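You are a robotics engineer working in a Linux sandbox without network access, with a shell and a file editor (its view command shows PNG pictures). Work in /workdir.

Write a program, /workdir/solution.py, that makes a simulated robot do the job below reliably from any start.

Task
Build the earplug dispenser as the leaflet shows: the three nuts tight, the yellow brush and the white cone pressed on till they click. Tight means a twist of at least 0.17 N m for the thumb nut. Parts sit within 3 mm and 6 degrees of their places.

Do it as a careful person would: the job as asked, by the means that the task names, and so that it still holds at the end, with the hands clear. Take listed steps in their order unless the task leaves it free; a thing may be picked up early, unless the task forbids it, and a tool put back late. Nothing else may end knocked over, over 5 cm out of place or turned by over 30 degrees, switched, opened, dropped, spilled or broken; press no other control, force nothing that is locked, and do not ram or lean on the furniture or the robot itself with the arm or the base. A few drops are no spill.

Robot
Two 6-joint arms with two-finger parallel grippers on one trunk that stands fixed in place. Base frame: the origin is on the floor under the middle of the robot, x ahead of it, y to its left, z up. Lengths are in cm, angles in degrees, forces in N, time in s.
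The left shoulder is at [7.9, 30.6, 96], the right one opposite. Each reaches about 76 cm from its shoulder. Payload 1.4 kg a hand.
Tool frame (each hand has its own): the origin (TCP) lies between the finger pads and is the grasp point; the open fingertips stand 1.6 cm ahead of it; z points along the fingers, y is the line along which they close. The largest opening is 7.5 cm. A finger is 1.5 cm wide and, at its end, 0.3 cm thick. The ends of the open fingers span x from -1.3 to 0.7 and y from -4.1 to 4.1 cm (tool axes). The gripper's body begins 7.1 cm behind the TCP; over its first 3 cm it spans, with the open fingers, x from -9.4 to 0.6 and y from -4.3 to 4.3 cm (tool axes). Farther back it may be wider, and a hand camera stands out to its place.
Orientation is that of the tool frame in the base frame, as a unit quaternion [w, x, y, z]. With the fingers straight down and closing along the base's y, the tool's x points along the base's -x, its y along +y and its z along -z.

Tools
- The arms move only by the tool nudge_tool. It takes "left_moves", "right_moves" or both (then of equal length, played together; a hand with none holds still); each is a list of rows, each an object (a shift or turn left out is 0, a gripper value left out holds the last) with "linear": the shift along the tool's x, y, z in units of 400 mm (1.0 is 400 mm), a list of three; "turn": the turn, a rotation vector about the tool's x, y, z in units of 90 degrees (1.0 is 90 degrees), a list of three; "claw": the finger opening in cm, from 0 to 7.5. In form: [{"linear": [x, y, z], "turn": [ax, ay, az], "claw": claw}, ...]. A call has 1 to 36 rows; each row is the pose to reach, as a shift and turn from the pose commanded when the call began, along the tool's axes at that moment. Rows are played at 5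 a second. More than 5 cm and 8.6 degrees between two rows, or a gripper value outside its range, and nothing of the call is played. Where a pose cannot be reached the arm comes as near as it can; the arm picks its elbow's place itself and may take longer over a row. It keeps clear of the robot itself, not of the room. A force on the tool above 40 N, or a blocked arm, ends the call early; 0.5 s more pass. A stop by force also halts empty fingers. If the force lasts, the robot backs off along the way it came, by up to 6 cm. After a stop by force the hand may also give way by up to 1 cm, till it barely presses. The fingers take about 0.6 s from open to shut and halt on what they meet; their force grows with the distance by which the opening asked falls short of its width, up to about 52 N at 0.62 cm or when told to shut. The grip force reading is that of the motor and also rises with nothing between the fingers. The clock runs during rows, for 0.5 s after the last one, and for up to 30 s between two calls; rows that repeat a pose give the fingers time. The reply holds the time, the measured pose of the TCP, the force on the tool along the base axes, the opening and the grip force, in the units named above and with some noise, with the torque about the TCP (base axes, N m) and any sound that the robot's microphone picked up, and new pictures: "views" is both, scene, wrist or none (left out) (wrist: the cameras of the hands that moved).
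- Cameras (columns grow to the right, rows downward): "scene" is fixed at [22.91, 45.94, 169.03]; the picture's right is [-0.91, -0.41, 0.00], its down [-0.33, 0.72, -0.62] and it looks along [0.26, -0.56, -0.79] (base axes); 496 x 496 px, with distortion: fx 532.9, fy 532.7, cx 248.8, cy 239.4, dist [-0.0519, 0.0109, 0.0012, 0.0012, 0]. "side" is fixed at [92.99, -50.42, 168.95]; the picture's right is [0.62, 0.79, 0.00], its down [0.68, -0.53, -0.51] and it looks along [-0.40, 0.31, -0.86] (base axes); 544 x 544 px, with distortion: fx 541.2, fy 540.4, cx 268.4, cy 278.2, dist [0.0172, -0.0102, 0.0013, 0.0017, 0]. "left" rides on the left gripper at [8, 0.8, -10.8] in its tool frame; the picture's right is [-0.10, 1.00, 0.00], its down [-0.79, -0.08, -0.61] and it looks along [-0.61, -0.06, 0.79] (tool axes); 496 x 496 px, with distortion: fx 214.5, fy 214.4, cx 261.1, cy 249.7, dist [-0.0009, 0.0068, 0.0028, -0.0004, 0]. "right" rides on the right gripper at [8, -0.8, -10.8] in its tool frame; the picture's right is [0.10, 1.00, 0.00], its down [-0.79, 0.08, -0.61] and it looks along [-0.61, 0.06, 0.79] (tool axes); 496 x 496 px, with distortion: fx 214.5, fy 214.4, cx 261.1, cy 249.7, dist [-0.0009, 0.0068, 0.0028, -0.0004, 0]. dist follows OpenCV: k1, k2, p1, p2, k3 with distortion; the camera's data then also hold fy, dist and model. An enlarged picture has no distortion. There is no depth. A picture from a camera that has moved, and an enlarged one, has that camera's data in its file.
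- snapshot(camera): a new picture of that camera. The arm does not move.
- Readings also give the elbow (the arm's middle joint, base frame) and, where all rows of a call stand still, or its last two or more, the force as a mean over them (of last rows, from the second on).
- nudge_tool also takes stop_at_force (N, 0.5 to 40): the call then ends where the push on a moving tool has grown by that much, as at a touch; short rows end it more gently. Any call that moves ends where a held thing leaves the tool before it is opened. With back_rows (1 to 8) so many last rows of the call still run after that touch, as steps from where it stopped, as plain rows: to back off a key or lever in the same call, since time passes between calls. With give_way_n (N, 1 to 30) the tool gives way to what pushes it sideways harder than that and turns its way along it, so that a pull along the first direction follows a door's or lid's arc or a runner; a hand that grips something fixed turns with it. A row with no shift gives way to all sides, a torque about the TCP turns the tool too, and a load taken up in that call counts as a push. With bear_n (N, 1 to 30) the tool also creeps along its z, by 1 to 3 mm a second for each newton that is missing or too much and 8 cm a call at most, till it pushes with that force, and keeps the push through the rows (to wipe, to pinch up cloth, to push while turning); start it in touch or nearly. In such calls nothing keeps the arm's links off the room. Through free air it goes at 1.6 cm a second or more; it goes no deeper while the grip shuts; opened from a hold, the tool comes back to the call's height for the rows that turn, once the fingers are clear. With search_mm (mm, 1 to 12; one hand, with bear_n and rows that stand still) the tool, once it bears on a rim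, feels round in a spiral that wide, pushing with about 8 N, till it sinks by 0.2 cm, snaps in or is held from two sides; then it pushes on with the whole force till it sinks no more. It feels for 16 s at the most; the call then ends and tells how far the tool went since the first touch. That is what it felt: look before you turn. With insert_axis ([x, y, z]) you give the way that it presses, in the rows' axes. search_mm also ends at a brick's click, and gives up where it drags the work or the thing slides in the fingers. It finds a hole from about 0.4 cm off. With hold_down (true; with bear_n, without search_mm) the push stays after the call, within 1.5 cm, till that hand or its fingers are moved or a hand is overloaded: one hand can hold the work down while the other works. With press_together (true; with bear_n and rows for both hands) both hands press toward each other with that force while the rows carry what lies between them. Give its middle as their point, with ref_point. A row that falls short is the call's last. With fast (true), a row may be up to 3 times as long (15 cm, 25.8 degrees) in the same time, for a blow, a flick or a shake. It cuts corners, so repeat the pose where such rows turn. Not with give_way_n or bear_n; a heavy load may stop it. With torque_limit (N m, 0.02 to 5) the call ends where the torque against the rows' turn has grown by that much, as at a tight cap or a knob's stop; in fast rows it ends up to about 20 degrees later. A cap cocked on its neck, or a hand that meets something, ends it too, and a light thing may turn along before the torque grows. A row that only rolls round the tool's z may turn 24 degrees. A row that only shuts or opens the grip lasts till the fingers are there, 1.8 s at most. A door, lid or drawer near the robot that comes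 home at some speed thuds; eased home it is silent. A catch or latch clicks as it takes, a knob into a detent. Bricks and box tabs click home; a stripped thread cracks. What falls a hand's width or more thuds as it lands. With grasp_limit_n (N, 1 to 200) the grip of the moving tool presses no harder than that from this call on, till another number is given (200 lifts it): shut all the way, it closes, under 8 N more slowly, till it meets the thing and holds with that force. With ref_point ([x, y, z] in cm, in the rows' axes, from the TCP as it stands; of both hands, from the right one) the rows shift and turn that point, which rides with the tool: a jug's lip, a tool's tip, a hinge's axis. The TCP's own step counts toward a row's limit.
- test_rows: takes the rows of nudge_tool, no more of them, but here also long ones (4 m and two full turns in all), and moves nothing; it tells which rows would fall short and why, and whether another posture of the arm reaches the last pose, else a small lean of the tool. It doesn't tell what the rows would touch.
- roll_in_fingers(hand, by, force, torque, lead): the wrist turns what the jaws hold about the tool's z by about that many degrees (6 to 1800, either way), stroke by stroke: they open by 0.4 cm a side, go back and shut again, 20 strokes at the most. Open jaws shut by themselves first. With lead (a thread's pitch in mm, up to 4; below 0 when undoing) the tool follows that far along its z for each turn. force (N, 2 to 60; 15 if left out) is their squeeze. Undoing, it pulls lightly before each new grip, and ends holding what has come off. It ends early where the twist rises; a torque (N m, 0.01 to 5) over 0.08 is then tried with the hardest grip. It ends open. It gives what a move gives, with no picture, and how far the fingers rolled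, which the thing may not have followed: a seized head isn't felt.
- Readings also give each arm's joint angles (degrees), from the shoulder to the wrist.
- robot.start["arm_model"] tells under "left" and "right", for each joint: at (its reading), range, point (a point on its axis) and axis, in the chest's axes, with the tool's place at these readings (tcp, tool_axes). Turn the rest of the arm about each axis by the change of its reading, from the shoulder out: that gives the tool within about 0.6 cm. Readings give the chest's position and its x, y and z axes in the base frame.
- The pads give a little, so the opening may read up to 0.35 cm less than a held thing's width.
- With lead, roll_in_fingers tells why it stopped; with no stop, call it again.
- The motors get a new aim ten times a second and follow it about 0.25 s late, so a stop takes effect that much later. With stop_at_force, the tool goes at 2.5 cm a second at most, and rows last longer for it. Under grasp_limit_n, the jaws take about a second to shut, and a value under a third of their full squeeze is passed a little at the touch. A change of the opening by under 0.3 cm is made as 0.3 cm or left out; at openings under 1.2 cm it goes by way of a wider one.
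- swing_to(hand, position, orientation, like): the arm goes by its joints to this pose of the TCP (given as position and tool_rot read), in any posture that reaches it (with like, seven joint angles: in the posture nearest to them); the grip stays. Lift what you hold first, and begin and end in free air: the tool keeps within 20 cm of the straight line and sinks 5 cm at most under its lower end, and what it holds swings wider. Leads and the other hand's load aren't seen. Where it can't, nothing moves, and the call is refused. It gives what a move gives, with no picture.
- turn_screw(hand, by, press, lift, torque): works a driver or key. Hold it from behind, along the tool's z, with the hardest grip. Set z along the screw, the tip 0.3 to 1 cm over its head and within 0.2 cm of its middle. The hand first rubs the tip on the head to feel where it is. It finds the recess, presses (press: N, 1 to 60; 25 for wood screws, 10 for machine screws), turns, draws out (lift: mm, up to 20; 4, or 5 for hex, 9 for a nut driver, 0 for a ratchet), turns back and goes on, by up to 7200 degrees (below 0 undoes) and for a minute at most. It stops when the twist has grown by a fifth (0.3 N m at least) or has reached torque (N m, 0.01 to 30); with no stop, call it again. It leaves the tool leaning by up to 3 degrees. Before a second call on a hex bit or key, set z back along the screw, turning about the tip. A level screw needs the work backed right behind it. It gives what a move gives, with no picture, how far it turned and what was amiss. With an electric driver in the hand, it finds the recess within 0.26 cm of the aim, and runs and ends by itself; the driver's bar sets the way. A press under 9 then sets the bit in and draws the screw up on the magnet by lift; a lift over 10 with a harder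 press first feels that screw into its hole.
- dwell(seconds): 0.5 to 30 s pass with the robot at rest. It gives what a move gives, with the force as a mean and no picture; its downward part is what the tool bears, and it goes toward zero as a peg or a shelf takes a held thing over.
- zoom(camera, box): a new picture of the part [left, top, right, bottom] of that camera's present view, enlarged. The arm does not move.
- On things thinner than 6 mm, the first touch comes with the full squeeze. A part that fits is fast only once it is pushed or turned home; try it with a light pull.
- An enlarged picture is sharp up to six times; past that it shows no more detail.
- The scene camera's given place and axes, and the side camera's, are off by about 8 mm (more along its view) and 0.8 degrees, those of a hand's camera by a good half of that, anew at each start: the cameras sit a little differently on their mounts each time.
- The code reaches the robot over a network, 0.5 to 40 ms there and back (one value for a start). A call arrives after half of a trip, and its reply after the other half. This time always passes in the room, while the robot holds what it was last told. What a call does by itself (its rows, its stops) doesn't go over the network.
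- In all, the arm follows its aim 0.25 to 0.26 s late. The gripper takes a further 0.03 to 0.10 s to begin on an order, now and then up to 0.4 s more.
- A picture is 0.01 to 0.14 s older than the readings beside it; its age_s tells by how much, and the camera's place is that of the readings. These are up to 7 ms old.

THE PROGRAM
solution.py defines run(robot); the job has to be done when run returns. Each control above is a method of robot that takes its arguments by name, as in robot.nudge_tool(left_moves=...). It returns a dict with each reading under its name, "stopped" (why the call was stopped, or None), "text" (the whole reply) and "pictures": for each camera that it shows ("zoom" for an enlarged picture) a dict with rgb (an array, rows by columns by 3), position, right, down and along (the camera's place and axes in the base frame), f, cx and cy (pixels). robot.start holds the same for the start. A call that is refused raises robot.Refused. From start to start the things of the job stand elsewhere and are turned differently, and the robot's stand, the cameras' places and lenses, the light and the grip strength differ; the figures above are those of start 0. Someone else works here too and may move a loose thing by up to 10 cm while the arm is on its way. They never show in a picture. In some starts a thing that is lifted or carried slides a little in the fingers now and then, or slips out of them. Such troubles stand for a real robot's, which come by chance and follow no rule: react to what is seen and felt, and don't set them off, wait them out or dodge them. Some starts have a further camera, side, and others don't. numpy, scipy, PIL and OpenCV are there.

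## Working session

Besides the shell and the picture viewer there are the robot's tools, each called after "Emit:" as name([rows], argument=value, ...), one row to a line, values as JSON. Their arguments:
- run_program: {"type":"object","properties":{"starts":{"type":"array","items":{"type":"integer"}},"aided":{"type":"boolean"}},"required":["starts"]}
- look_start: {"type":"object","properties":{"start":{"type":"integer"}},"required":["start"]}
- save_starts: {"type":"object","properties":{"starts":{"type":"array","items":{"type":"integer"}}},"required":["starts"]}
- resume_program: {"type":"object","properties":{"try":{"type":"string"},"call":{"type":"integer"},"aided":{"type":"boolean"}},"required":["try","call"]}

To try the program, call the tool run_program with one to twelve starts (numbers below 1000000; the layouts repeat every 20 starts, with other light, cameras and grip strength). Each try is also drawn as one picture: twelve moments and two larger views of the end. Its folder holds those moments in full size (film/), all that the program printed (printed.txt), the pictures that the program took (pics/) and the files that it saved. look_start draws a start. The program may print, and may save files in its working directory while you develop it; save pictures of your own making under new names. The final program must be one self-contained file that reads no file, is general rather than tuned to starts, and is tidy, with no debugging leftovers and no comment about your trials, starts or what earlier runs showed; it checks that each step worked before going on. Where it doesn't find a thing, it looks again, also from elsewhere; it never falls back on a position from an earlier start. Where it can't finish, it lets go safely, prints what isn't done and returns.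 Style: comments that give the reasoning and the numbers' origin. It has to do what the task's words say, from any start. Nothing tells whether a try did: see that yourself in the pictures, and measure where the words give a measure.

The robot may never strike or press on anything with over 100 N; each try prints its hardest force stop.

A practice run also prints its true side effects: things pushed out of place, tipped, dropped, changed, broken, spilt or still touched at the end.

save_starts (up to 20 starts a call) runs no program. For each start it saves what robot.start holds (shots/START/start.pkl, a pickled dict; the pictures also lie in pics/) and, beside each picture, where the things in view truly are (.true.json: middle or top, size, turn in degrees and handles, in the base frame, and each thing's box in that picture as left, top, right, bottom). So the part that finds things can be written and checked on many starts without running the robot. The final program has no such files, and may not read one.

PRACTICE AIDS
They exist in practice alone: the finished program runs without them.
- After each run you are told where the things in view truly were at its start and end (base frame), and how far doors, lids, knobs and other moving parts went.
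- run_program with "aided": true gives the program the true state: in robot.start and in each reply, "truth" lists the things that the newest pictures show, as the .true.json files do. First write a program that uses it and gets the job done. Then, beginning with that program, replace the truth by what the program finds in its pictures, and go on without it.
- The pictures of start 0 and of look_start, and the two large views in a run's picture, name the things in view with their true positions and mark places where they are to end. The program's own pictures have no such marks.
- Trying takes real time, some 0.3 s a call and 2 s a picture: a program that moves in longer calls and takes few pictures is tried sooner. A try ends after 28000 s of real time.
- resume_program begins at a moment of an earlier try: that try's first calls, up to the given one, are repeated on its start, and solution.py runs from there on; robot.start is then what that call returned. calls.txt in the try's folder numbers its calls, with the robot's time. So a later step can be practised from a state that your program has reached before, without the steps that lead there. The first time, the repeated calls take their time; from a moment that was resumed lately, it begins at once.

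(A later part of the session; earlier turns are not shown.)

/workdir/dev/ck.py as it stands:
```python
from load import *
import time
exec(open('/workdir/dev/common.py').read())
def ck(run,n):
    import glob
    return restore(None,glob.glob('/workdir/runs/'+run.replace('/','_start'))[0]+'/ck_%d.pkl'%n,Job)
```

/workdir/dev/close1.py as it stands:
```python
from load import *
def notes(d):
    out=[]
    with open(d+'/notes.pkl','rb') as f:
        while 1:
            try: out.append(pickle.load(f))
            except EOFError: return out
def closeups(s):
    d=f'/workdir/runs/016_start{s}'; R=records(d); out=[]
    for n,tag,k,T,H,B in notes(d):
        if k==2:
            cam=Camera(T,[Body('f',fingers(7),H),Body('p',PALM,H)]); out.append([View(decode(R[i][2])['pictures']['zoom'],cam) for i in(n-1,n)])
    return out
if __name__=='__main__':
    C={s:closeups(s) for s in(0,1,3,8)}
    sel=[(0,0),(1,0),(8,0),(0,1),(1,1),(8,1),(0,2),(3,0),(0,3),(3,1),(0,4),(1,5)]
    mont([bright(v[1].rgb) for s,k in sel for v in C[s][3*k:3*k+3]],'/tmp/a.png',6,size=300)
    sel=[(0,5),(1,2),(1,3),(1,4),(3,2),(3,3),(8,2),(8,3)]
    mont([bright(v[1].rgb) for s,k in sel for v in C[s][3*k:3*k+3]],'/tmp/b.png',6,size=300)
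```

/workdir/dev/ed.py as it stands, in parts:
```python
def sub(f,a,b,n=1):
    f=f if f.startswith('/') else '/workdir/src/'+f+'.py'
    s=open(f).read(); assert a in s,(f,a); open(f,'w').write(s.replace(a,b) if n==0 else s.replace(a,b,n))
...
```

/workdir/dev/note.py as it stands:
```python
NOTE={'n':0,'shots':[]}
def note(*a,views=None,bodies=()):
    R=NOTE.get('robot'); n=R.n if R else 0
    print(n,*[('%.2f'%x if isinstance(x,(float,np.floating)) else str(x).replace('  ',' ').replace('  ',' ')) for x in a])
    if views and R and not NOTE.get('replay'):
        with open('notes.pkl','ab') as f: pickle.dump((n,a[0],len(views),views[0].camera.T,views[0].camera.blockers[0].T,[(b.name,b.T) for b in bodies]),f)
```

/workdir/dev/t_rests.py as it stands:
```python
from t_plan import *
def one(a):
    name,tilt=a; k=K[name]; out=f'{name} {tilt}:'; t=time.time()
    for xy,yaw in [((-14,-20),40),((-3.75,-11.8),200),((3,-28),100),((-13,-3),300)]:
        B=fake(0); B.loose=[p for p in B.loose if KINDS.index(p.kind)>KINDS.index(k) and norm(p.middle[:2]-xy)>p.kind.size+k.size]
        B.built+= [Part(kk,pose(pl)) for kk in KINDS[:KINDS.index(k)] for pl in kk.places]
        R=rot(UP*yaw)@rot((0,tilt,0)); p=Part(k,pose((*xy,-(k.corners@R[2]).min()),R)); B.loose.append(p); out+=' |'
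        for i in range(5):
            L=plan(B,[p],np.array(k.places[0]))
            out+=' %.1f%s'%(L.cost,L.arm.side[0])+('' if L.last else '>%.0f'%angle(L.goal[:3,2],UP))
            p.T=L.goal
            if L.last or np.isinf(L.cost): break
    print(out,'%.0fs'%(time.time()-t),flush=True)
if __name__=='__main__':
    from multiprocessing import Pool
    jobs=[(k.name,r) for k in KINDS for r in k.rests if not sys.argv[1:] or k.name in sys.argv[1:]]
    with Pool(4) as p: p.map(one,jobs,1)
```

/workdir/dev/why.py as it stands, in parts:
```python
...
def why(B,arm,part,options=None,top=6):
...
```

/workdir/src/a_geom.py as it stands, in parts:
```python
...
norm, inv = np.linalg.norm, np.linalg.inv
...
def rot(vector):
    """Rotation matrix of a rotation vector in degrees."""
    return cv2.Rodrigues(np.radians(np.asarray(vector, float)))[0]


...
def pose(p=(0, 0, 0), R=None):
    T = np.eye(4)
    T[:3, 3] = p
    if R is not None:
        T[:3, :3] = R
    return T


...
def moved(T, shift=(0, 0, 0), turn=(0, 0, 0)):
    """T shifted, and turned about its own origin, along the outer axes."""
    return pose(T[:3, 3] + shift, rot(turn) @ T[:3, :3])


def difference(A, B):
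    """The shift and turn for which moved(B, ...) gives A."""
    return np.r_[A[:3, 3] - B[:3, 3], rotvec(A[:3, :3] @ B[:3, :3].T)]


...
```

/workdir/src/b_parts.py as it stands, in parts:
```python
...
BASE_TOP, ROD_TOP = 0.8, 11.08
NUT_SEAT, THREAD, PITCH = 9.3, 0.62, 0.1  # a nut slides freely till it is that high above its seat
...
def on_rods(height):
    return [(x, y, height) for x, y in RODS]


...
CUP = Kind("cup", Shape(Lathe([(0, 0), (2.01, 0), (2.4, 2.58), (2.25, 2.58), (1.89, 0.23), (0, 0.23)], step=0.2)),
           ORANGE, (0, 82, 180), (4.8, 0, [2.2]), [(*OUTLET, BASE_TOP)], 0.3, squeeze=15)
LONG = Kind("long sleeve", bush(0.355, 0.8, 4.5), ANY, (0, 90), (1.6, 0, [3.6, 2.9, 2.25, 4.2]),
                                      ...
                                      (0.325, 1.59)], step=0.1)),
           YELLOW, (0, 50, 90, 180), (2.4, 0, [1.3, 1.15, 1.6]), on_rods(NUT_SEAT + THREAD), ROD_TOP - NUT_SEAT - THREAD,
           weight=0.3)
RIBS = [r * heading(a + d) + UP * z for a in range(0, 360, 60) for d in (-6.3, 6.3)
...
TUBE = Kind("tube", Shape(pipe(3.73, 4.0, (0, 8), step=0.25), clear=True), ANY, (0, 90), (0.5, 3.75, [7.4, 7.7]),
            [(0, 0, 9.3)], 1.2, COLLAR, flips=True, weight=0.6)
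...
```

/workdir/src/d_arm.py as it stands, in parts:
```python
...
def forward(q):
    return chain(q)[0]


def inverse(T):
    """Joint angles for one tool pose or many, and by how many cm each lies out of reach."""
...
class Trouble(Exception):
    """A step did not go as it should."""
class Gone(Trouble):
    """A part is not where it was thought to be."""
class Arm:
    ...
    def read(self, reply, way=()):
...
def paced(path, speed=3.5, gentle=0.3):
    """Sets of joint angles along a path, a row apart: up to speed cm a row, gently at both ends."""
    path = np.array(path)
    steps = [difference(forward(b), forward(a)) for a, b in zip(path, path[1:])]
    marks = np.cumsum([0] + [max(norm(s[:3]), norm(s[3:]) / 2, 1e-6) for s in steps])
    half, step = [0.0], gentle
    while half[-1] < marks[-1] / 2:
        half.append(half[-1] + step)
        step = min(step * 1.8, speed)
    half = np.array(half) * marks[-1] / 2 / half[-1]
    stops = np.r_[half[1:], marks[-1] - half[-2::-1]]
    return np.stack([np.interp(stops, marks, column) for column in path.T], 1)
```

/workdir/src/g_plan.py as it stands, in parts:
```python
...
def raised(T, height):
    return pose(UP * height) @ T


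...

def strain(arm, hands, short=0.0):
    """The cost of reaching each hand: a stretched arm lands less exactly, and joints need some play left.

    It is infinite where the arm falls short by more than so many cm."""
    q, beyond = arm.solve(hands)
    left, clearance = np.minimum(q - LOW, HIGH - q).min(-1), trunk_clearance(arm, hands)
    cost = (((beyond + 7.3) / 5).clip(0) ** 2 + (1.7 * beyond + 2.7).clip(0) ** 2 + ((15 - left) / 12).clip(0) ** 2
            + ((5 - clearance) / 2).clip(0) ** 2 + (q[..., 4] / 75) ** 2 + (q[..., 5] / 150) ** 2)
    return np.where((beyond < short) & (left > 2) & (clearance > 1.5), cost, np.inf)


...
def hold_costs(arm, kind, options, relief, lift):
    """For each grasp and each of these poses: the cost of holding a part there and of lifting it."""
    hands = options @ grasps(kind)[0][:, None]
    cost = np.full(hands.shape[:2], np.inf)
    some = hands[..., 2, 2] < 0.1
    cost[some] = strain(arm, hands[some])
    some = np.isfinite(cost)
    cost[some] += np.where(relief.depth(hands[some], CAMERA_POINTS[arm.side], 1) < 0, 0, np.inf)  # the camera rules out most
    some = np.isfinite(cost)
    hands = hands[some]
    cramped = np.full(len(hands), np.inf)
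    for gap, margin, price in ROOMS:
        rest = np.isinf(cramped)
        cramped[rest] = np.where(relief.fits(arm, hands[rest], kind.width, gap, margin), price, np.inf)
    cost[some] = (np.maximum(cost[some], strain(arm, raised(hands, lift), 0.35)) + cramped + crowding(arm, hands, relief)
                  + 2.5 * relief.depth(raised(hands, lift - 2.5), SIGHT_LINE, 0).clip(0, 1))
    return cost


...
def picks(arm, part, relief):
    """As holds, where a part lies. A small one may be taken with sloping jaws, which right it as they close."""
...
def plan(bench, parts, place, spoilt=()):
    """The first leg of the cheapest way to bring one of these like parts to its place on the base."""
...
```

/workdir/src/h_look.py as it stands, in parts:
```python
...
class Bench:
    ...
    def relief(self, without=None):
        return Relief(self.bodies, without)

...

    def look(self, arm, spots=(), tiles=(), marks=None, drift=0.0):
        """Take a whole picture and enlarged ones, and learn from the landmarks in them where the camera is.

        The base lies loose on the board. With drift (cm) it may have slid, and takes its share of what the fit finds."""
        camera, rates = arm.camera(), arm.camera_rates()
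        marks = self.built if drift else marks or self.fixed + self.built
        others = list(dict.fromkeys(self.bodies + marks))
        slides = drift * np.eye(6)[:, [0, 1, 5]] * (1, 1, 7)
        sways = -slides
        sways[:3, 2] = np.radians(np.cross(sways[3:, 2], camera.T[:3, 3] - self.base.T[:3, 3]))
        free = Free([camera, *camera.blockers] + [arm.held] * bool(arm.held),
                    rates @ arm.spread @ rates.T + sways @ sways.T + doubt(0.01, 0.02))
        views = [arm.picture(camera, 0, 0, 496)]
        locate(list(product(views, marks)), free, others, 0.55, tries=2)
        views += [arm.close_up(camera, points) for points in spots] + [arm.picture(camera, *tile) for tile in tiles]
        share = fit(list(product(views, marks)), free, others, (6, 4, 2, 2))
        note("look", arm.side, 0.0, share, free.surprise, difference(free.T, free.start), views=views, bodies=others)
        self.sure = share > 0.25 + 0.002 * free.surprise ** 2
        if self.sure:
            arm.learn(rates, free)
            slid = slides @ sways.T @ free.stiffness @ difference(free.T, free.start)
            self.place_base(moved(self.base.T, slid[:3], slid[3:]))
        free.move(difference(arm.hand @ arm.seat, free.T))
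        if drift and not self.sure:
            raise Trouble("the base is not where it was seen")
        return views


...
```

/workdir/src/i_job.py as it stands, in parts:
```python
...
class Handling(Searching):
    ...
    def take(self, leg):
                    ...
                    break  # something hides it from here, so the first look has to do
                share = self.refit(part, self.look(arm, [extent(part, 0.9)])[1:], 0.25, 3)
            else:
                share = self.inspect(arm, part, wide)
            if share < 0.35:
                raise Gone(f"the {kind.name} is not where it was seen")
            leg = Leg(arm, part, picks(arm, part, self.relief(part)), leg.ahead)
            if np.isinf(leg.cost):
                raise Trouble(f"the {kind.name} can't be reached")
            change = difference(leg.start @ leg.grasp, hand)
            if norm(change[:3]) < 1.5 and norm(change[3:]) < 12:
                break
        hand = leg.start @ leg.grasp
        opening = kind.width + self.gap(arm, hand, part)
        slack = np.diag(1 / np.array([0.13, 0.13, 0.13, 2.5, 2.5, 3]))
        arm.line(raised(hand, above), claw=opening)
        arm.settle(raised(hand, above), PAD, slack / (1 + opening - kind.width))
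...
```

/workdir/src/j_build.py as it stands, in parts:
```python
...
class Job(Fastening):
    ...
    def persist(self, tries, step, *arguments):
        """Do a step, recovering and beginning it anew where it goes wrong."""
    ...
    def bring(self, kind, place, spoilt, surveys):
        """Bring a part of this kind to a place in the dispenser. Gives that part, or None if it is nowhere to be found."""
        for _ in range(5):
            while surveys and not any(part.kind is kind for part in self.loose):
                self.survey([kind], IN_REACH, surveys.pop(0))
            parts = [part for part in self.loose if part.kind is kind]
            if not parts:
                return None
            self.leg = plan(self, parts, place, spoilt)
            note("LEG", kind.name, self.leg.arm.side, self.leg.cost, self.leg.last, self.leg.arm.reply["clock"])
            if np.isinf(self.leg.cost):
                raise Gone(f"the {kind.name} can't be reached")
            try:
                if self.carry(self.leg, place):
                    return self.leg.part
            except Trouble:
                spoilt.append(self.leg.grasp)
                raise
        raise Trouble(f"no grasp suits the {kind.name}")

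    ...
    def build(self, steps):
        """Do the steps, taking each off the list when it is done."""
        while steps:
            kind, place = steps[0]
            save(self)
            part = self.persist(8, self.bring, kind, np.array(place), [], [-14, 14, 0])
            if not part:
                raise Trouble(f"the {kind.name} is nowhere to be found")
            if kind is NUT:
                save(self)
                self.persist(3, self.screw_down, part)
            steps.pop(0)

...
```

```bash
cd /workdir && sed -n '/^905/,$p' runs/034_start199/log.txt | cut -c1-220 | head -70; cat dev/m_chat.py; cat runs/037_start199/log.txt | cut -c1-200 | head -60
```

```text
905 look left 0.00 0.55 1.85 [-0.06 0.03 -0.06 0.2 -0.05 0.11]
905 nut 0.68 9.26 [ 0.09 -0.14 0. 0. 0. -0.12]
905 SAVED real 4211
905 LEG thumb nut right 12.53 True 1402.70
909 look right 0.00 0.60 4.32 [-0.08 0.04 -0.02 0.18 0.12 0.44]
909 refit thumb nut 0.82 [ 13.09 -19.4 -1.17] 0.11
912 look right 0.00 0.11 3.10 [-0.11 0.14 -0.16 0.11 0.37 0.19]
912 refit thumb nut 0.08 [ 12.72 -19.34 -1.11] 0.00
912 TROUBLE the thumb nut is not where it was seen
Setback: the thumb nut is not where it was seen.
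916 look left 0.00 0.69 1.72 [ 0.02 0.05 0.04 -0.09 0.07 -0.06]
916 base [-0.02 -0.02 -0. 0. 0. 0.25]
920 look right 0.00 0.65 4.39 [-0.1 0.02 0.08 0.1 0.1 0.47]
923 look right 0.00 0.61 2.53 [ 0.01 -0.12 -0.05 -0.03 -0.05 0.04]
923 found thumb nut 0.61 [ 12.9 -19.32 -0.25] 0.73
923 LEG thumb nut right 11.81 True 1837.90
926 look right 0.00 0.60 3.04 [-0.02 0.07 -0.01 0.13 0.01 0.36]
926 refit thumb nut 0.79 [ 13.08 -19.25 -1.16] 0.10
929 look right 0.00 0.13 1.22 [ 0.03 0.07 0.04 0.01 -0.06 0.15]
929 refit thumb nut 0.27 [ 12.17 -19.67 -1.17] 0.02
929 TROUBLE the thumb nut is not where it was seen
Setback: the thumb nut is not where it was seen.
933 look left 0.00 0.71 1.76 [ 0.03 0.06 0.05 -0.01 0. -0.09]
933 base [-0.02 -0.01 -0. 0. 0. 0.22]
937 look right 0.00 0.66 3.54 [-0.07 -0.05 0.07 0.05 0.06 0.31]
940 look right 0.00 0.62 2.02 [ 0.03 -0.08 -0.03 0.04 -0.09 0.01]
940 found thumb nut 0.61 [ 12.98 -19.33 -0.31] 1.08
940 LEG thumb nut right 14.83 True 1908.30
943 look right 0.00 0.58 4.03 [-0.1 0. -0.03 0.05 0.19 0.36]
943 refit thumb nut 0.83 [ 13.08 -19.19 -1.17] 0.07
946 look right 0.00 0.19 1.48 [ 0.04 0.04 0.07 0.12 -0.12 -0.01]
946 refit thumb nut 0.72 [ 14.68 -19.24 -1.02] 0.17
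946 TROUBLE the thumb nut can't be reached
Setback: the thumb nut can't be reached.
950 look left 0.00 0.71 1.06 [-0.03 0.02 0.02 0.05 0.06 -0.07]
950 base [-0.02 -0. -0. 0. 0. 0.17]
950 LEG thumb nut right inf True 1928.90
950 TROUBLE the thumb nut can't be reached
Setback: the thumb nut can't be reached.
955 look right 0.00 0.68 2.72 [-0.05 0. 0.05 0.05 0.02 0.26]
958 look right 0.00 0.58 3.57 [ 0.02 -0.04 -0.11 -0.07 -0.03 0.34]
958 found thumb nut 0.60 [ 12.96 -19.32 -0.3 ] 1.19
958 LEG thumb nut right 15.76 True 1982.30
961 look right 0.00 0.59 3.33 [-0.04 0.1 0.01 0.07 0.05 0.4 ]
961 refit thumb nut 0.82 [ 13.07 -19.22 -1.16] 0.07
964 look right 0.00 0.06 1.27 [-0.06 -0. -0.09 0. 0.17 -0.02]
964 refit thumb nut 0.17 [ 12.75 -19.04 -1.17] 12.78
964 TROUBLE the thumb nut is not where it was seen
Setback: the thumb nut is not where it was seen.
966 STOP ['stops so far: 1', 'stopped in row 25 (right hand): the arm was blocked; the commanded pose is now the measured one']
967 TROUBLE stopped in row 25 (right hand): the arm was blocked; the commanded pose is now the measured one
Setback: stopped in row 25 (right hand): the arm was blocked; the commanded pose is now the measured one.
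969 look left 0.00 0.72 1.51 [-0.03 0.01 0.04 0.04 0.05 -0.16]
969 base [-0.02 0. -0. 0. 0. 0.23]
969 LEG thumb nut right 15.72 True 2008.20
973 look right 0.00 0.61 2.55 [-0.06 0.04 -0.01 0.11 0.11 0.27]
973 refit thumb nut 0.82 [ 13.08 -19.23 -1.16] 0.05
976 look right 0.00 0.04 2.11 [-0.1 -0. -0.15 0.01 0.29 -0.01]
976 refit thumb nut 0.05 [ 13.07 -19.16 -1.1 ] 0.01
976 TROUBLE the thumb nut is not where it was seen
Setback: the thumb nut is not where it was seen.
978 STOP ['stops so far: 2', 'stopped in row 26 (right hand): the arm was blocked; the commanded pose is now the measured one']
979 TROUBLE stopped in row 26 (right hand): the arm was blocked; the commanded pose is now the measured one
Setback: stopped in row 26 (right hand): the arm was blocked; the commanded pose is now the measured one.
981 look left 0.00 0.70 1.73 [-0.06 -0.03 0.03 -0.04 0.1 -0.19]
981 base [-0.01 0.01 -0. 0. 0. 0.22]
Stopped: stopped in row 26 (right hand): the arm was blocked; the commanded pose is now the measured one.
Not done: thumb nut, brush, cone, card, tube, lid.
def main(robot):
    A=Arm(robot,'right',np.eye(4))
    def shot():
        p=robot.zoom(camera='left',box=[120,0,370,250])['pictures']['zoom']
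        return cv2.cvtColor(np.ascontiguousarray(p['rgb']),cv2.COLOR_RGB2GRAY)[:400]
    ref=shot(); sift=cv2.SIFT_create(contrastThreshold=0.01); k0,d0=sift.detectAndCompute(ref,None)
    def shift(tag,r):
        k,d=sift.detectAndCompute(shot(),None); M=[a for a,b in cv2.BFMatcher().knnMatch(d0,d,2) if a.distance<0.7*b.distance]
        s=np.median([np.subtract(k[m.trainIdx].pt,k0[m.queryIdx].pt) for m in M],0) if M else None
        note(tag,A.aim,'->',A.q,'shift',s,len(M),r['clock'],extra(r))
        if s is None or norm(s)>2: robot.dwell(seconds=5)
    def Q(j3,dz=10,w=(5,-20),j1=-1.4):
        j2=79.3-(j3+57.3)*0.5-dz; return np.array((j1,j2,j3,39.6-j2-j3,*w))
    def go(q,speed=4,hold=3): return A.send(list(paced(np.linspace(A.aim,q,12),speed))+[q]*hold)
    go(np.array((-0.4,30,-20,50,1,0.6)))
    for j3 in (-30,-45,-50,-54,-57,-60,-63):
        shift('step',go(Q(j3),hold=10))
    for j3 in (-50,-54,-57,-60,-63):
        go(Q(j3,22)); robot.dwell(seconds=5); shift('down',go(Q(j3,8),1))
    for j3 in (-57,-63):
        go(Q(j3,22,(0,0))); robot.dwell(seconds=5); shift('down00',go(Q(j3,8,(0,0)),1))
    for j3 in (-54,-63):
        go(Q(-10,20)); robot.dwell(seconds=5); shift('fast',go(Q(j3)))
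5 step [ -1.4 55.65 -30. 13.95 5. -20. ] -> [ -1.2 54.37 -29.64 15.88 4.01 -19.2 ] shift [0.04 0.01] 65 9.80 []
7 step [ -1.4 63.15 -45. 21.45 5. -20. ] -> [ -1.18 61.27 -43.89 19.9 4. -19.2 ] shift [-0.04 -0.08] 69 13.60 []
9 step [ -1.4 65.65 -50. 23.95 5. -20. ] -> [ -1.2 64.1 -50.11 22.9 3.99 -19.2 ] shift [ 0.12 -0.07] 72 16.60 []
11 step [ -1.4 67.65 -54. 25.95 5. -20. ] -> [ -1.22 65.87 -53.64 24.76 4.01 -19.2 ] shift [ 0.05 -0.1 ] 81 19.60 []
13 step [ -1.4 69.15 -57. 27.45 5. -20. ] -> [ -1.23 67.69 -57.29 26.63 4.01 -19.2 ] shift [ 0.07 -0.07] 72 22.60 []
15 step [ -1.4 70.65 -60. 28.95 5. -20. ] -> [ -1.24 70.47 -61.41 29.52 3.99 -19.3 ] shift [ 0.05 -0.08] 71 25.60 []
17 step [ -1.4 72.15 -63. 30.45 5. -20. ] -> [ -1.25 71.98 -63.11 31.07 4.01 -19.3 ] shift [ 0.02 -0.06] 66 28.60 []
21 down [ -1.4 67.65 -50. 21.95 5. -20. ] -> [ -1.3 66.29 -51.93 23.7 4.1 -19.3 ] shift [-0.03 -0.05] 80 41.70 []
25 down [ -1.4 69.65 -54. 23.95 5. -20. ] -> [ -1.28 67.71 -54.8 25.1 4.1 -19.3 ] shift [-0.17 -0.18] 80 54.80 []
29 down [ -1.4 71.15 -57. 25.45 5. -20. ] -> [ -1.3 69.56 -58.13 26.99 4.1 -19.4 ] shift [ 0.09 -0.1 ] 63 67.80 []
33 down [ -1.4 72.65 -60. 26.95 5. -20. ] -> [ -1.31 71. -61.09 28.2 4.2 -19.4 ] shift [ 0.09 -0.03] 72 80.80 []
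37 down [ -1.4 74.15 -63. 28.45 5. -20. ] -> [ -1.33 72.97 -64.12 29.82 4.18 -19.4 ] shift [-0.03 0.02] 71 93.80 []
41 down00 [ -1.4 71.15 -57. 25.45 0.  0. ] -> [ -1.39 68.63 -56.7 26.1 1.09 -0.9 ] shift [ 0.01 -0.24] 69 106.90 []
45 down00 [ -1.4 74.15 -63. 28.45 0.  0. ] -> [ -1.33 72.67 -63.91 29.68 0.98 -0.9 ] shift [ 0.09 -0.02] 67 119.90 []
46 STOP ['stops so far: 1', 'stopped in row 15 (right hand): the arm was blocked; the commanded pose is now the measured one']
50 fast [ -1.4 67.65 -54. 25.95 5. -20. ] -> [ -1.34 67.02 -55.21 26.99 3.99 -19.2 ] shift [0.05 0.06] 69 133.40 ['stops so far: 1']
53 STOP ['stops so far: 2', 'stopped in row 13 (right hand): the arm was blocked; the commanded pose is now the measured one']
55 fast [ -1.37 75.67 -63.39 32.79 3.93 -19.09] -> [ -1.32 77.13 -65.14 33.95 3.88 -19.1 ] shift [ 0.06 -0.11] 72 145.80 ['stops so far: 2', 'stopped in row 13 (right hand): the arm was blocked; the c
```

```bash
cd /workdir && for r in 035 036; do sed -n '/^def main/,/^def run/p' runs/${r}_start199/solution.py | cut -c1-200 | head -40; cut -c1-220 runs/${r}_start199/log.txt | head -30; done; cat dev/m_far.py; cd dev; python show.py 034/199 right 906 913 | cut -c1-200 | head -40
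```

```text
def main(robot):
    A=Arm(robot,'right',np.eye(4))
    def jit(tag):
        Q=np.array([A.motor_angles(robot.dwell(seconds=0.5)) for _ in range(5)])
        note(tag,Q[-1],'sd',Q.std(0),A.reply['right_position'],A.reply['right_ft_force'])
    def go(q,tag=''):
        try: A.follow(paced(np.linspace(A.angles,np.array(q,float)+A.error(np.array(q,float)),12),4.0),5.4)
        except Trouble as t: note(t)
        jit(tag)
    home=(-0.4,55,-29,34,1,0.6)
    go((-0.4,30,-20,50,1,0.6))
    for w in ((5,-20),(0,0)):
      for dz in (8,0):
        go(home,'home')
        for j3 in (-50,-54,-58,-62,-65):
            j2=79.3-(j3+57.3)*0.5-dz
            go((-1.4,j2,j3,39.6-j2-j3,*w),'dz%d'%dz)
        go((-1.4,75,-59,24,*w),'up')
    go((-30,-15,15,81,1,0),'park')
7  [ -0.04 29.94 -19.53 49.59 1.09 0.8 ] sd [0. 0.01 0.01 0.01 0. 0. ] [54.54, -29.65, 97.29] [-1.5, 0.5, -1.4]
13 home [ -0.71 55.14 -28.79 33.5 1.2 0.7 ] sd [0.03 0.01 0.03 0.01 0.05 0. ] [62.49, -30.27, 82.51] [-4.1, 0.2, -1.2]
19 dz8 [ -1.62 67.11 -50.88 21.09 5.09 -19.8 ] sd [0. 0.01 0.01 0.03 0. 0. ] [74.19, -31.94, 87.36] [1.5, -0.1, 0.1]
25 dz8 [ -1.58 68.98 -53.96 23.02 5.09 -20.2 ] sd [0. 0. 0. 0. 0. 0.] [74.27, -31.92, 86.81] [-0.3, 1.2, -1.4]
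31 dz8 [ -1.6 72.39 -60.11 26.69 5.11 -20.1 ] sd [0. 0.02 0.04 0.01 0. 0. ] [74.53, -31.95, 86.3] [5.2, 0.3, -0.6]
37 dz8 [ -1.59 76.79 -65.31 30.1 5.11 -20. ] sd [0. 0.01 0. 0. 0. 0. ] [74.23, -31.96, 84.01] [7.3, 0.2, -1.6]
43 dz8 [ -1.63 73.3 -63.67 28.12 5.1 -20. ] sd [0. 0.01 0.05 0.01 0. 0. ] [74.89, -31.99, 87.32] [-6.8, 0.3, 0.3]
49 up [ -1.58 75.96 -58.52 22.61 5.11 -19.9 ] sd [0.01 0.02 0.01 0.01 0. 0. ] [74.44, -31.95, 81.75] [1.7, 0.2, -1.4]
55 home [ -0.17 55.01 -28.02 33.98 0.93 0.61] sd [0.04 0.07 0.35 0.08 0.02 0.01] [61.44, -29.8, 81.65] [-3.6, -1.0, -0.7]
61 dz0 [ -1.64 75.54 -51.78 13.3 5.1 -20. ] sd [0.01 0.01 0.01 0.03 0. 0. ] [75.16, -31.98, 80.46] [2.7, -0.2, 0.5]
67 dz0 [ -1.62 77.99 -56.41 15.89 5.09 -20.1 ] sd [0. 0.01 0.03 0.04 0. 0. ] [75.29, -32.01, 79.87] [1.0, -0.8, -0.8]
73 dz0 [ -1.72 79.8 -57.28 17.4 5.18 -20.11] sd [0. 0.02 0.02 0.01 0. 0. ] [74.95, -32.0, 78.78] [2.1, -0.3, -0.5]
79 dz0 [ -1.65 83.23 -62.79 20.4 5.19 -20.1 ] sd [0.01 0.15 0.3 0.13 0.01 0. ] [74.93, -31.97, 77.55] [5.9, 0.7, -1.5]
85 dz0 [ -1.68 81.29 -65.2 21.6 5.09 -20.1 ] sd [0.01 0.01 0.05 0.01 0. 0. ] [75.86, -32.08, 81.1] [1.2, -0.6, -0.1]
91 up [ -1.15 72.41 -56.57 23.02 4.79 -20.1 ] sd [0. 0.03 0.05 0.03 0. 0. ] [74.39, -31.5, 84.8] [-8.7, 0.4, 0.9]
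97 home [ -0.18 55.1 -28.41 34.7 0.82 0.8 ] sd [0. 0.01 0.04 0.01 0. 0. ] [61.64, -29.81, 81.99] [-2.9, -0.5, -0.8]
103 dz8 [ -1.62 67.19 -50.85 20.87 -0.12 -0.01] sd [0. 0.01 0.03 0.01 0. 0. ] [74.0, -31.98, 87.12] [1.8, -1.4, 0.4]
109 dz8 [ -1.65 69.43 -55.36 23.31 0.2 -0.1 ] sd [0. 0.01 0.01 0.01 0. 0. ] [74.37, -31.92, 87.1] [2.0, 0.0, 0.6]
115 dz8 [ -1.64 71.37 -56.66 25.17 -0.2 -0.1 ] sd [0. 0.01 0.04 0.02 0. 0. ] [74.23, -32.0, 85.78] [7.0, 0.0, -0.5]
121 dz8 [ -1.6 76.48 -64.89 30.12 -0.09 -0.1 ] sd [0.01 0.11 0.26 0.13 0. 0. ] [73.86, -31.93, 83.88] [7.5, 0.0, -1.4]
127 dz8 [ -1.61 73.91 -65.62 28.9 0.21 -0.1 ] sd [0. 0.77 1.81 0.85 0. 0. ] [75.2, -31.89, 88.8] [-4.7, -0.5, 0.6]
133 up [ -1.59 75.75 -57.69 22.39 -0.27 -0.09] sd [0. 0.02 0.04 0.01 0. 0. ] [74.39, -31.95, 82.09] [0.6, 0.3, -1.8]
139 home [ -0.18 54.96 -28.4 34.4 1.01 0.6 ] sd [0. 0.01 0.04 0.01 0. 0. ] [61.84, -29.83, 82.21] [-3.5, -0.5, 0.0]
145 dz0 [ -1.62 75.11 -50.78 13.12 0.01 -0.2 ] sd [0.01 0.05 0.11 0.04 0. 0. ] [74.71, -31.97, 80.12] [2.0, 1.0, 0.8]
151 dz0 [ -1.78 77.81 -55.87 15.91 0.02 0.21] sd [0.01 0. 0.01 0.01 0.01 0. ] [75.04, -32.11, 79.8] [2.0, -0.7, 0.2]
157 dz0 [ -1.22 79.35 -57.77 17.54 -0. -0. ] sd [0. 0. 0. 0. 0. 0.] [74.8, -31.46, 78.89] [2.0, -0.1, 0.3]
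163 dz0 [ -1.21 84.39 -64.6 21.89 -0. -0. ] sd [0. 0.01 0.02 0.01 0. 0. ] [74.34, -31.44, 76.6] [6.4, 0.6, -2.5]
169 dz0 [ -1.2 83.47 -68.42 22.58 0.01 -0.1 ] sd [0.01 0.01 0.03 0.01 0. 0. ] [75.42, -31.41, 79.52] [-2.8, 0.5, 0.2]
175 up [ -1.13 72.82 -57.1 22.28 -0.02 -0.11] sd [0. 0.01 0.22 0.01 0. 0. ] [74.35, -31.38, 84.1] [-8.8, -0.4, -1.0]
181 park [-30.02 -15.07 15.59 81.22 1.08 0.9 ] sd [0. 0. 0.04 0. 0. 0. ] [22.31, -38.98, 102.67] [-1.3, 0.2, -2.2]
def main(robot):
    A=Arm(robot,'right',np.eye(4))
    def go(q):
        try: A.follow(paced(np.linspace(A.angles,np.array(q,float)+A.error(np.array(q,float)),12),4.0),5.4)
        except Trouble as t: note(t)
    go((-0.4,30,-20,50,1,0.6))
    for q,k in pickle.load(open('/tmp/rows.pkl','rb')):
        go(q); r=robot.nudge_tool(**k); note('end',A.motor_angles(r))
        for _ in range(4):
            robot.zoom(camera='right',box=[0,0,496,496]); r=robot.dwell(seconds=0.7); note(A.motor_angles(r))
        A.read(r); A.synchronise(); go((-1.4,72,-57,24,5,-20))
4 end [ -1.26 80.22 -59.08 20.7 5.1 -19.8 ]
6 [ -1.23 79.99 -58.49 20.5 5.09 -19.8 ]
8 [ -1.22 79.99 -58.49 20.51 5.1 -19.8 ]
10 [ -1.22 79.99 -58.49 20.5 5.1 -19.8 ]
12 [ -1.21 79.99 -58.48 20.52 5.1 -19.8 ]
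16 end [ -1.08 88.04 -69.58 27.31 7.19 -21.2 ]
18 [ -1.08 89.33 -70.29 27.69 7.19 -21.2 ]
20 [ -1.08 89.3 -70.21 27.59 7.19 -21.2 ]
22 [ -1.09 88.9 -70.4 27.42 7.19 -21.2 ]
24 [ -1.09 87.34 -70.7 25.92 7.2 -21.3 ]
28 end [ -0.83 85.82 -64.2 24.01 6.09 -20.6 ]
30 [ -0.8 84.39 -65.38 23.81 6.1 -20.6 ]
32 [ -0.8 84.37 -65.31 23.8 6.1 -20.6 ]
34 [ -0.8 84.37 -64.89 23.82 6.1 -20.6 ]
36 [ -0.8 84.32 -64.8 23.8 6.1 -20.6 ]
SCREW=False
def main(robot):
    global picks
    J=Job(robot); J.build([]); save(J)
    def truth(kind):
        r=robot.snapshot(camera='right')
        for t in r.get('truth',[]):
            if kind.name.split()[-1] in str(t)[:60]: note('TRUTH',str(t)[:260])
    def test(part):
        kind=part.kind
        try:
            J.leg=plan(J,[part],np.array(kind.places[-1])); note('LEG',kind.name,J.leg.cost,J.leg.last)
            J.leg=leg=J.take(J.leg); A=leg.arm
            J.look_at_held(A,[extent(part,.7)]); truth(kind)
            J.recover(None)
        except Trouble as t:
            note('TROUBLE',t); J.recover(t)
    for kind in (NUT,TUBE,SHORT):
        part=max((p for p in J.loose if p.kind is kind),key=lambda p:p.middle[0])
        if part.middle[0]>11: test(part)
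    for kind,slope in ((NUT,-28),(NUT,-14),(BRUSH,-35)) if J.arms[0].shoulder[1,3]<-15 else ((NUT,-21),(CONE,-28)):
        def picks(arm,part,relief):
            pivot=pose(UP*kind.heights[0])
            return holds(arm,kind,aliases(kind,part.T)@pivot@pose(R=rot((0,slope,0)))@inv(pivot),relief)
        note('FORCED',slope)
        P=[p for p in J.loose if p.kind is kind and p.T[2,2]>.98]
        if P: test(max(P,key=lambda p:p.middle[0]))
906 nudge 0 [-29.78 -14.69  14.4   81.77   1.31  -0.1 ] [22.67, -39.11, 103.24] [0.3, 0.4, -0.3] 4.45 
907 nudge 23 [ 29.39  70.1  -43.4  -47.68  -0.2    0.7 ] [62.35, -30.02, 82.38] [-2.2, -0.7, -0.4] 5.46 
910 nudge 17 [ -1.01  26.32 -31.97 -12.46   4.   -20.8 ] [74.14, -31.7, 77.42] [4.4, -0.1, -1.3] 5.46 
913 nudge 11 [ 0.07 -5.67 -1.82  4.48 -0.03  0.09] [74.82, -31.65, 84.08] [-0.9, 0.9, 0.7] 5.46 
```

```bash
cd /workdir/dev && cat load.py | head -60; cat > s_.py <<'E'
from load import *
for q,k in pickle.load(open('/tmp/rows.pkl','rb')):
    T0=forward(np.array(q)); print(q)
    for m in k['right_moves']:
        T=T0@pose(np.array(m['linear'])*40,rot(np.array(m['turn'])*90)); qq,b=inverse(T); print('   ',qq,'%.2f'%b,T[:3,3])
E
python s_.py | head -70
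```

```text
import os; os.environ["OMP_NUM_THREADS"]=os.environ["OPENBLAS_NUM_THREADS"]="1"
import glob,sys,pickle,time
sys.path.insert(0,'/workdir/dev')
from util import *
for _f in sorted(glob.glob('/workdir/src/*.py')):
    exec(compile(open(_f).read(),_f,'exec'))
exec(open('/workdir/dev/note.py').read())
np.set_printoptions(precision=2,suppress=True,linewidth=200)
def bright(a,g=.7): return (255*(a/255.)**g).astype('uint8')
def overlay(view,bodies,others=(),up=1,crop=None):
    im=bright(view.rgb)
    if up!=1: im=cv2.resize(im,None,fx=up,fy=up,interpolation=cv2.INTER_CUBIC)
    for b in bodies:
        P,px,n,d=drawn(view,b.T,seen_edges(view.camera.T[:3,3],b,list(bodies)+list(others)))
        if not len(P): continue
        o,c=edge_offsets(view,px,n,2)
        for p,g in zip(px,(c>0)&(abs(o)<1.2)):
            u,v=np.round((p+.5)*up-.5).astype(int); im[v,u]=(0,255,0) if g else (255,0,0)
    return im
def records(d):
    out=[]
    with open(d+'/rec.pkl','rb') as f:
        while True:
            try: out.append(pickle.load(f))
            except Exception: return out
def decode(r):
    r=dict(r); r['pictures']={k:{**p,'rgb':cv2.imdecode(p['rgb'],1)} for k,p in r['pictures'].items()}; return r
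class EndOfRecord(Exception): pass
class Replay:
    class Refused(Exception): pass
    def __init__(s,d,stop=None): s.R=records(d); s.start=decode(s.R[0][2]); s.n=0; s.stop=stop
    def __getattr__(s,name):
        def call(**kw):
            s.n+=1
            if s.n>=len(s.R) or s.n==s.stop: raise EndOfRecord('end')
            if s.R[s.n][0]!=name: raise EndOfRecord(f'call {s.n}: {name} but recorded {s.R[s.n][0]}')
            return decode(s.R[s.n][2])
        return call
[ -0.4   55.41 -29.    34.09   1.11   0.6 ]
    [ -0.09  53.02 -30.19  35.79   1.28   0.67] -3.79 [ 56.75   0.33 -10.9 ]
    [ -0.09  52.78 -30.7   36.54   1.28   0.67] -3.70 [ 56.74   0.33 -10.48]
    [ -0.1   52.35 -31.64  37.9    1.28   0.66] -3.54 [56.7   0.33 -9.73]
    [ -1.05  56.92 -33.8   39.08   2.35  -1.01] -3.17 [ 56.32  -0.42 -12.99]
    [ -1.18  60.91 -39.91  36.01   3.06  -4.61] -2.25 [ 59.49  -0.7  -12.88]
    [ -1.36  65.95 -47.63  34.59   3.96  -9.17] -1.28 [ 62.28  -1.03 -13.04]
    [ -1.54  70.94 -55.22  33.13   4.85 -13.7 ] -0.54 [ 64.76  -1.37 -13.17]
    [ -1.71  75.7  -62.29  31.41   5.73 -18.19] -0.06 [ 66.92  -1.7  -13.26]
    [ -1.81  77.86 -62.09  26.45   6.29 -21.06] -0.07 [ 68.08  -1.91 -14.58]
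    [ -1.8   79.47 -57.73  22.57   6.28 -21.05] -0.35 [ 67.29  -1.86 -18.45]
    [ -1.79  80.36 -56.46  20.41   6.28 -21.05] -0.44 [ 67.21  -1.86 -19.79]
    [ -0.84  80.99 -56.04  19.36   5.35 -20.13] -0.48 [ 67.17  -0.94 -20.55]
    [ -0.84  81.35 -55.81  18.77   5.35 -20.13] -0.49 [ 67.15  -0.94 -20.97]
    [ -0.84  81.55 -55.69  18.45   5.35 -20.13] -0.50 [ 67.13  -0.94 -21.2 ]
    [ -0.84  81.55 -55.69  18.45   5.35 -20.13] -0.50 [ 67.13  -0.94 -21.2 ]
    [ -0.84  81.55 -55.69  18.45   5.35 -20.13] -0.50 [ 67.13  -0.94 -21.2 ]
    [ -0.85  79.27 -56.93  19.66   5.35 -20.13] -0.41 [ 68.02  -0.97 -18.04]
[ -0.58  55.07 -29.88  33.02   0.89   0.6 ]
    [ -0.37  52.59 -31.79  33.94   1.14   0.54] -3.51 [58.28 -0.01 -9.21]
    [ -0.38  52.36 -32.26  34.64   1.14   0.54] -3.43 [58.26 -0.01 -8.81]
    [ -1.16  52.35 -33.4   35.56   2.36  -0.65] -3.24 [58.38 -0.54 -8.26]
    [ -1.22  58.87 -37.21  33.35   2.94  -2.7 ] -2.64 [ 59.75  -0.63 -12.02]
    [ -1.37  62.84 -43.57  33.08   3.99  -6.37] -1.76 [ 61.81  -0.81 -12.06]
    [ -1.55  67.98 -51.92  32.92   5.3  -10.98] -0.83 [ 64.19  -1.04 -12.08]
    [ -1.74  73.51 -61.06  33.2    6.6  -15.55] -0.13 [ 66.31  -1.27 -12.09]
    [ -1.92  75.72 -63.39  30.03   7.88 -20.07] 0.29 [ 68.08  -1.5  -12.09]
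    [ -2.01  78.06 -63.39  25.92   8.56 -22.49] 0.32 [ 69.    -1.61 -13.67]
    [ -2.    81.55 -63.39  24.35   8.55 -22.49] 0.12 [ 68.39  -1.58 -17.33]
    [ -1.99  82.98 -63.39  22.93   8.55 -22.48] 0.06 [ 68.36  -1.57 -18.61]
    [ -1.2   83.77 -63.39  22.15   7.52 -21.6 ] 0.05 [ 68.34  -0.86 -19.34]
    [ -1.2   84.21 -63.39  21.71   7.52 -21.6 ] 0.04 [ 68.33  -0.86 -19.74]
    [ -1.2   84.45 -63.39  21.46   7.51 -21.6 ] 0.03 [ 68.32  -0.86 -19.96]
    [ -1.2   84.45 -63.39  21.46   7.51 -21.6 ] 0.03 [ 68.32  -0.86 -19.96]
    [ -1.2   84.45 -63.39  21.46   7.51 -21.6 ] 0.03 [ 68.32  -0.86 -19.96]
    [ -1.21  81.67 -63.39  22.15   7.52 -21.6 ] 0.06 [ 69.02  -0.88 -16.91]
[ -0.5   55.81 -30.09  34.2    0.9    0.8 ]
    [ -0.26  53.85 -31.95  35.95   1.13   0.75] -3.48 [ 57.35   0.13 -10.68]
    [ -0.26  53.63 -32.48  36.71   1.13   0.75] -3.39 [ 57.33   0.13 -10.27]
    [ -0.26  53.21 -33.42  38.06   1.13   0.75] -3.24 [57.29  0.12 -9.52]
    [ -0.96  58.45 -36.1   38.88   2.65  -1.42] -2.81 [ 57.15  -0.29 -13.12]
    [ -1.09  62.44 -42.33  36.02   3.55  -5.08] -1.92 [ 60.22  -0.5  -12.96]
    [ -1.26  67.56 -50.36  35.03   4.67  -9.71] -0.99 [ 62.87  -0.77 -13.09]
    [ -1.43  72.84 -58.7   34.24   5.78 -14.3 ] -0.28 [ 65.23  -1.03 -13.19]
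    [ -1.59  76.36 -63.39  31.58   6.88 -18.84] 0.15 [ 67.26  -1.29 -13.27]
    [ -1.7   78.59 -63.39  26.93   7.57 -21.72] 0.15 [ 68.36  -1.45 -14.59]
    [ -1.68  81.55 -62.17  24.53   7.56 -21.72] -0.06 [ 67.73  -1.42 -18.25]
    [ -1.68  82.31 -60.66  22.27   7.56 -21.72] -0.15 [ 67.66  -1.41 -19.59]
    [ -1.68  82.93 -60.22  21.21   6.42 -20.74] -0.18 [ 67.6   -1.68 -20.36]
    [ -1.68  83.27 -59.97  20.62   6.42 -20.74] -0.20 [ 67.58  -1.67 -20.77]
    [ -1.68  83.46 -59.83  20.29   6.42 -20.74] -0.20 [ 67.56  -1.67 -21.  ]
    [ -1.68  83.46 -59.83  20.29   6.42 -20.74] -0.20 [ 67.56  -1.67 -21.  ]
    [ -1.68  83.46 -59.83  20.29   6.42 -20.74] -0.20 [ 67.56  -1.67 -21.  ]
    [ -0.98  81.16 -60.9   21.48   6.43 -20.73] -0.14 [ 68.39  -0.86 -17.91]
```

```bash
cd /workdir && grep -n "tube" runs/034_start195/log.txt | cut -c1-160 | head -70
```

```text
19:71 found tube 0.45 [ 14.69 -30.3 3.47] 8.15
725:1080 LEG tube right 8.66 True 2221.90
727:1083 refit tube 0.77 [ 14.29 -30.34 -0.57] 8.16
729:1086 refit tube 0.67 [ 14.2 -30.35 -0.27] 11.90
730:1086 TROUBLE the tube can't be reached
731:Setback: the tube can't be reached.
734:1089 LEG tube right inf True 2243.00
735:1089 TROUBLE the tube can't be reached
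736:Setback: the tube can't be reached.
739:1096 found tube 0.49 [ 14.78 -30.3 3.44] 8.16
740:1096 LEG tube right 11.33 True 2284.10
742:1099 refit tube 0.77 [ 14.28 -30.35 -0.57] 8.16
744:1102 refit tube 0.63 [ 14.32 -30.32 -0.56] 9.19
745:1102 TROUBLE the tube can't be reached
746:Setback: the tube can't be reached.
749:1105 LEG tube right inf True 2302.60
750:1105 TROUBLE the tube can't be reached
751:Setback: the tube can't be reached.
754:1112 found tube 0.49 [ 14.79 -30.3 3.43] 8.16
755:1112 LEG tube right 12.86 True 2343.90
757:1115 refit tube 0.77 [ 14.27 -30.36 -0.56] 8.14
759:1118 refit tube 0.63 [ 14.41 -30.47 -0.56] 8.58
760:1118 TROUBLE the tube can't be reached
761:Setback: the tube can't be reached.
764:1121 LEG tube right inf True 2362.40
765:1121 TROUBLE the tube can't be reached
766:Setback: the tube can't be reached.
769:1128 found tube 0.49 [ 14.78 -30.3 3.43] 8.15
770:1128 LEG tube right 14.30 True 2403.60
772:1131 refit tube 0.70 [ 14.28 -30.38 -0.59] 8.59
774:1134 refit tube 0.66 [ 14.44 -30.43 -0.39] 8.09
777:1138 took tube right 0.29 58.90 [-0. -0.09 0.12 0.9 0.45 0.89]
779:1142 held tube 0.67 0.62 0.31 [0.05 0.04 0.35] [ 0.18 -0.06 -0.47]
782:1146 held tube 0.69 0.64 0.31 [0.04 0.06 0.35] [ 0.17 -0.1 -0.44]
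788:1150 held tube 0.64 0.61 0.29 [0.02 0.09 0.34] [-0.02 -0.3 0.1 ]
794:1156 confirm tube 0.64 [ 0.1 -0.02 -0.04 -0.13 0.39 -0. ]
```

```bash
cd /workdir/dev && cp -r ../src src_old6 && cat > s_.py <<'E'
from why import *
B=ck('034/195',1080); p=[p for p in B.loose if p.kind is TUBE][0]; A=B.arms[0]
T=p.T.copy()
for dx in (0,.2,.4,.6,.8,1.0):
    p.T=moved(T,(dx,0,0)); print(dx,p.T[:3,3],picks(A,p,B.relief(p))[0].min(),plan(B,[p],np.array(TUBE.places[0])).cost); why(B,A,p,top=2)
E
timeout 300 python s_.py | head -40; cat ed.py
```

```text
0 [ 14.12 -30.3   -0.49] 7.756807214842693 8.658723857510049
  tilt 65 beyond -0.44 lifted -0.20 fingers -7.64 body -3.64 [-13.    80.04 -56.5    3.25 -15.25   2.74] [3.67 3.75 1.64]
  tilt 65 beyond -0.40 lifted -0.17 fingers -7.60 body -3.67 [-14.28  80.26 -56.99   3.25  -9.35   0.57] [3.67 3.75 1.64]
0.2 [ 14.32 -30.3   -0.49] 9.83745663548318 10.739373278150536
  tilt 65 beyond -0.24 lifted -0.01 fingers -7.64 body -3.64 [-12.95  81.37 -59.22   4.65 -15.29   2.76] [3.67 3.75 1.64]
  tilt 65 beyond -0.21 lifted 0.03 fingers -7.60 body -3.67 [-14.24  81.62 -59.77   4.67  -9.39   0.59] [3.67 3.75 1.64]
0.4 [ 14.52 -30.3   -0.49] 11.856580812503267 12.758497455170623
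  tilt 65 beyond -0.05 lifted 0.18 fingers -7.64 body -3.64 [-12.91  82.95 -62.45   6.3  -15.33   2.78] [3.67 3.75 1.64]
  tilt 65 beyond -0.01 lifted 0.22 fingers -7.60 body -3.67 [-14.19  83.26 -63.12   6.39  -9.43   0.61] [3.67 3.75 1.64]
0.6 [ 14.72 -30.3   -0.49] inf inf
  tilt 65 beyond 0.15 lifted 0.38 fingers -7.64 body -3.64 [-12.87  83.42 -63.39   6.78 -15.37   2.8 ] [3.67 3.75 1.64]
  tilt 65 beyond 0.18 lifted 0.41 fingers -7.60 body -3.67 [-14.14  83.4  -63.39   6.53  -9.47   0.63] [3.67 3.75 1.64]
0.8 [ 14.92 -30.3   -0.49] inf inf
  tilt 65 beyond 0.34 lifted 0.57 fingers -7.64 body -3.64 [-12.82  83.42 -63.39   6.78 -15.4    2.82] [3.67 3.75 1.64]
  tilt 65 beyond 0.37 lifted 0.61 fingers -7.60 body -3.67 [-14.1   83.4  -63.39   6.53  -9.52   0.65] [3.67 3.75 1.64]
1.0 [ 15.12 -30.3   -0.49] inf inf
  tilt 65 beyond 0.54 lifted 0.77 fingers -7.64 body -3.64 [-12.78  83.42 -63.39   6.79 -15.44   2.84] [3.67 3.75 1.64]
  tilt 65 beyond 0.57 lifted 0.80 fingers -7.60 body -3.67 [-14.05  83.41 -63.39   6.52  -9.56   0.67] [3.67 3.75 1.64]
def sub(f,a,b,n=1):
    f=f if f.startswith('/') else '/workdir/src/'+f+'.py'
    s=open(f).read(); assert a in s,(f,a); open(f,'w').write(s.replace(a,b) if n==0 else s.replace(a,b,n))
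def between(f,a,b,new):
    """replace from the start of a up to (not including) b; b None: to the end"""
    f=f if f.startswith('/') else '/workdir/src/'+f+'.py'
    s=open(f).read(); i=s.index(a); j=len(s) if b is None else s.index(b,i+1); open(f,'w').write(s[:i]+new+s[j:])
```

```bash
cd /workdir/dev && cat > s_.py <<'E'
from ed import *
sub('b_parts','(2.4, 0, [1.3, 1.15, 1.6]), on_rods(NUT_SEAT + THREAD), ROD_TOP - NUT_SEAT - THREAD,\n           weight=0.3)',
 '(2.4, 0, [1.3, 1.15, 1.6, 0.75]), on_rods(NUT_SEAT + THREAD),\n           ROD_TOP - NUT_SEAT - THREAD, weight=0.3)')
sub('b_parts','(4.8, 0, [2.2])','(4.8, 0, [2.2, 1.8])')
sub('g_plan','def strain(arm, hands, short=0.0):','def strain(arm, hands, short=0.3):')
sub('g_plan','It is infinite where the arm falls short by more than so many cm."""','It is infinite where the arm falls short by more than so many cm; the pads\' length makes up for a little."""')
sub('g_plan','strain(arm, raised(hands, lift), 0.35)','strain(arm, raised(hands, lift), 0.65)')
sub('d_arm','''    """Sets of joint angles along a path, a row apart: up to speed cm a row, gently at both ends."""
    path = np.array(path)
    steps = [difference(forward(b), forward(a)) for a, b in zip(path, path[1:])]
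    marks = np.cumsum([0] + [max(norm(s[:3]), norm(s[3:]) / 2, 1e-6) for s in steps])
''','''    """Sets of joint angles along a path, a row apart: up to speed cm a row, gently at both ends.

    A nearly straight elbow turns far for each cm and then overshoots, so there the hand goes slowly."""
    path = np.array(path)
    steps = [difference(forward(b), forward(a)) for a, b in zip(path, path[1:])]
    slowing = (speed / np.interp(path[1:, 2], (-50, -36), (1, 4.5))).clip(1)
    marks = np.cumsum([0, *slowing * [max(norm(s[:3]), norm(s[3:]) / 2, 1e-6) for s in steps]])
''')
sub('h_look','marks=None, drift=0.0):','marks=None, drift=0.0, again=True):')
sub('h_look','''        if drift and not self.sure:
''','''        if again and not self.sure:  # the robot may not have come to rest yet
            arm.read(self.robot.dwell(seconds=3))
            return self.look(arm, spots, tiles, marks, drift, again=False)
        if drift and not self.sure:
''')
sub('i_job','''                raise Trouble(f"the {kind.name} can't be reached")''','''                raise Gone(f"the {kind.name} can't be reached")''')
sub('j_build','self.persist(8, self.bring','self.persist(10, self.bring')
E
python s_.py; cat > s_.py <<'E'
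import glob,re
for f in sorted(glob.glob('/workdir/runs/03[04]*/log.txt')):
    L=[l.split() for l in open(f) if ' look ' in l]
    print(f[14:26],len(L),[l[0] for l in L if float(l[4])<=0.25+0.002*float(l[5])**2])
E
python s_.py; timeout 500 python t_rests.py "thumb nut" cup | head
```

```text
030_start162 155 []
030_start164 141 ['1035']
030_start167 147 ['1080']
030_start169 140 ['952']
030_start172 180 []
030_start173 150 ['1091']
030_start175 146 []
030_start179 118 []
034_start183 123 []
034_start185 140 []
034_start188 152 []
034_start189 135 ['904']
034_start192 149 ['1204']
034_start195 168 ['930', '1086', '1102', '1118', '1134']
034_start196 153 []
034_start199 131 ['912', '929', '946', '964', '976']
cup 0: | 0.0r | 0.0r | 0.0r | 0.0r 3s
thumb nut 0: | 0.0r | 1.2r | 1.1r | 0.0r 8s
cup 82: | 4.3r>0 0.0r | 4.4r>0 0.0r | 1.0r | 0.8r 17s
thumb nut 50: | 0.0r | 4.0r>0 0.0r | 1.6r | 0.7r 20s
thumb nut 90: | 2.0r | 4.7r>0 0.0r | 1.8r | 1.5r 19s
cup 180: | 5.8r>82 0.3r | 11.2r>82 4.6r>0 0.0r | 8.5r>82 0.3r | 5.7r>82 0.3r 195s
```

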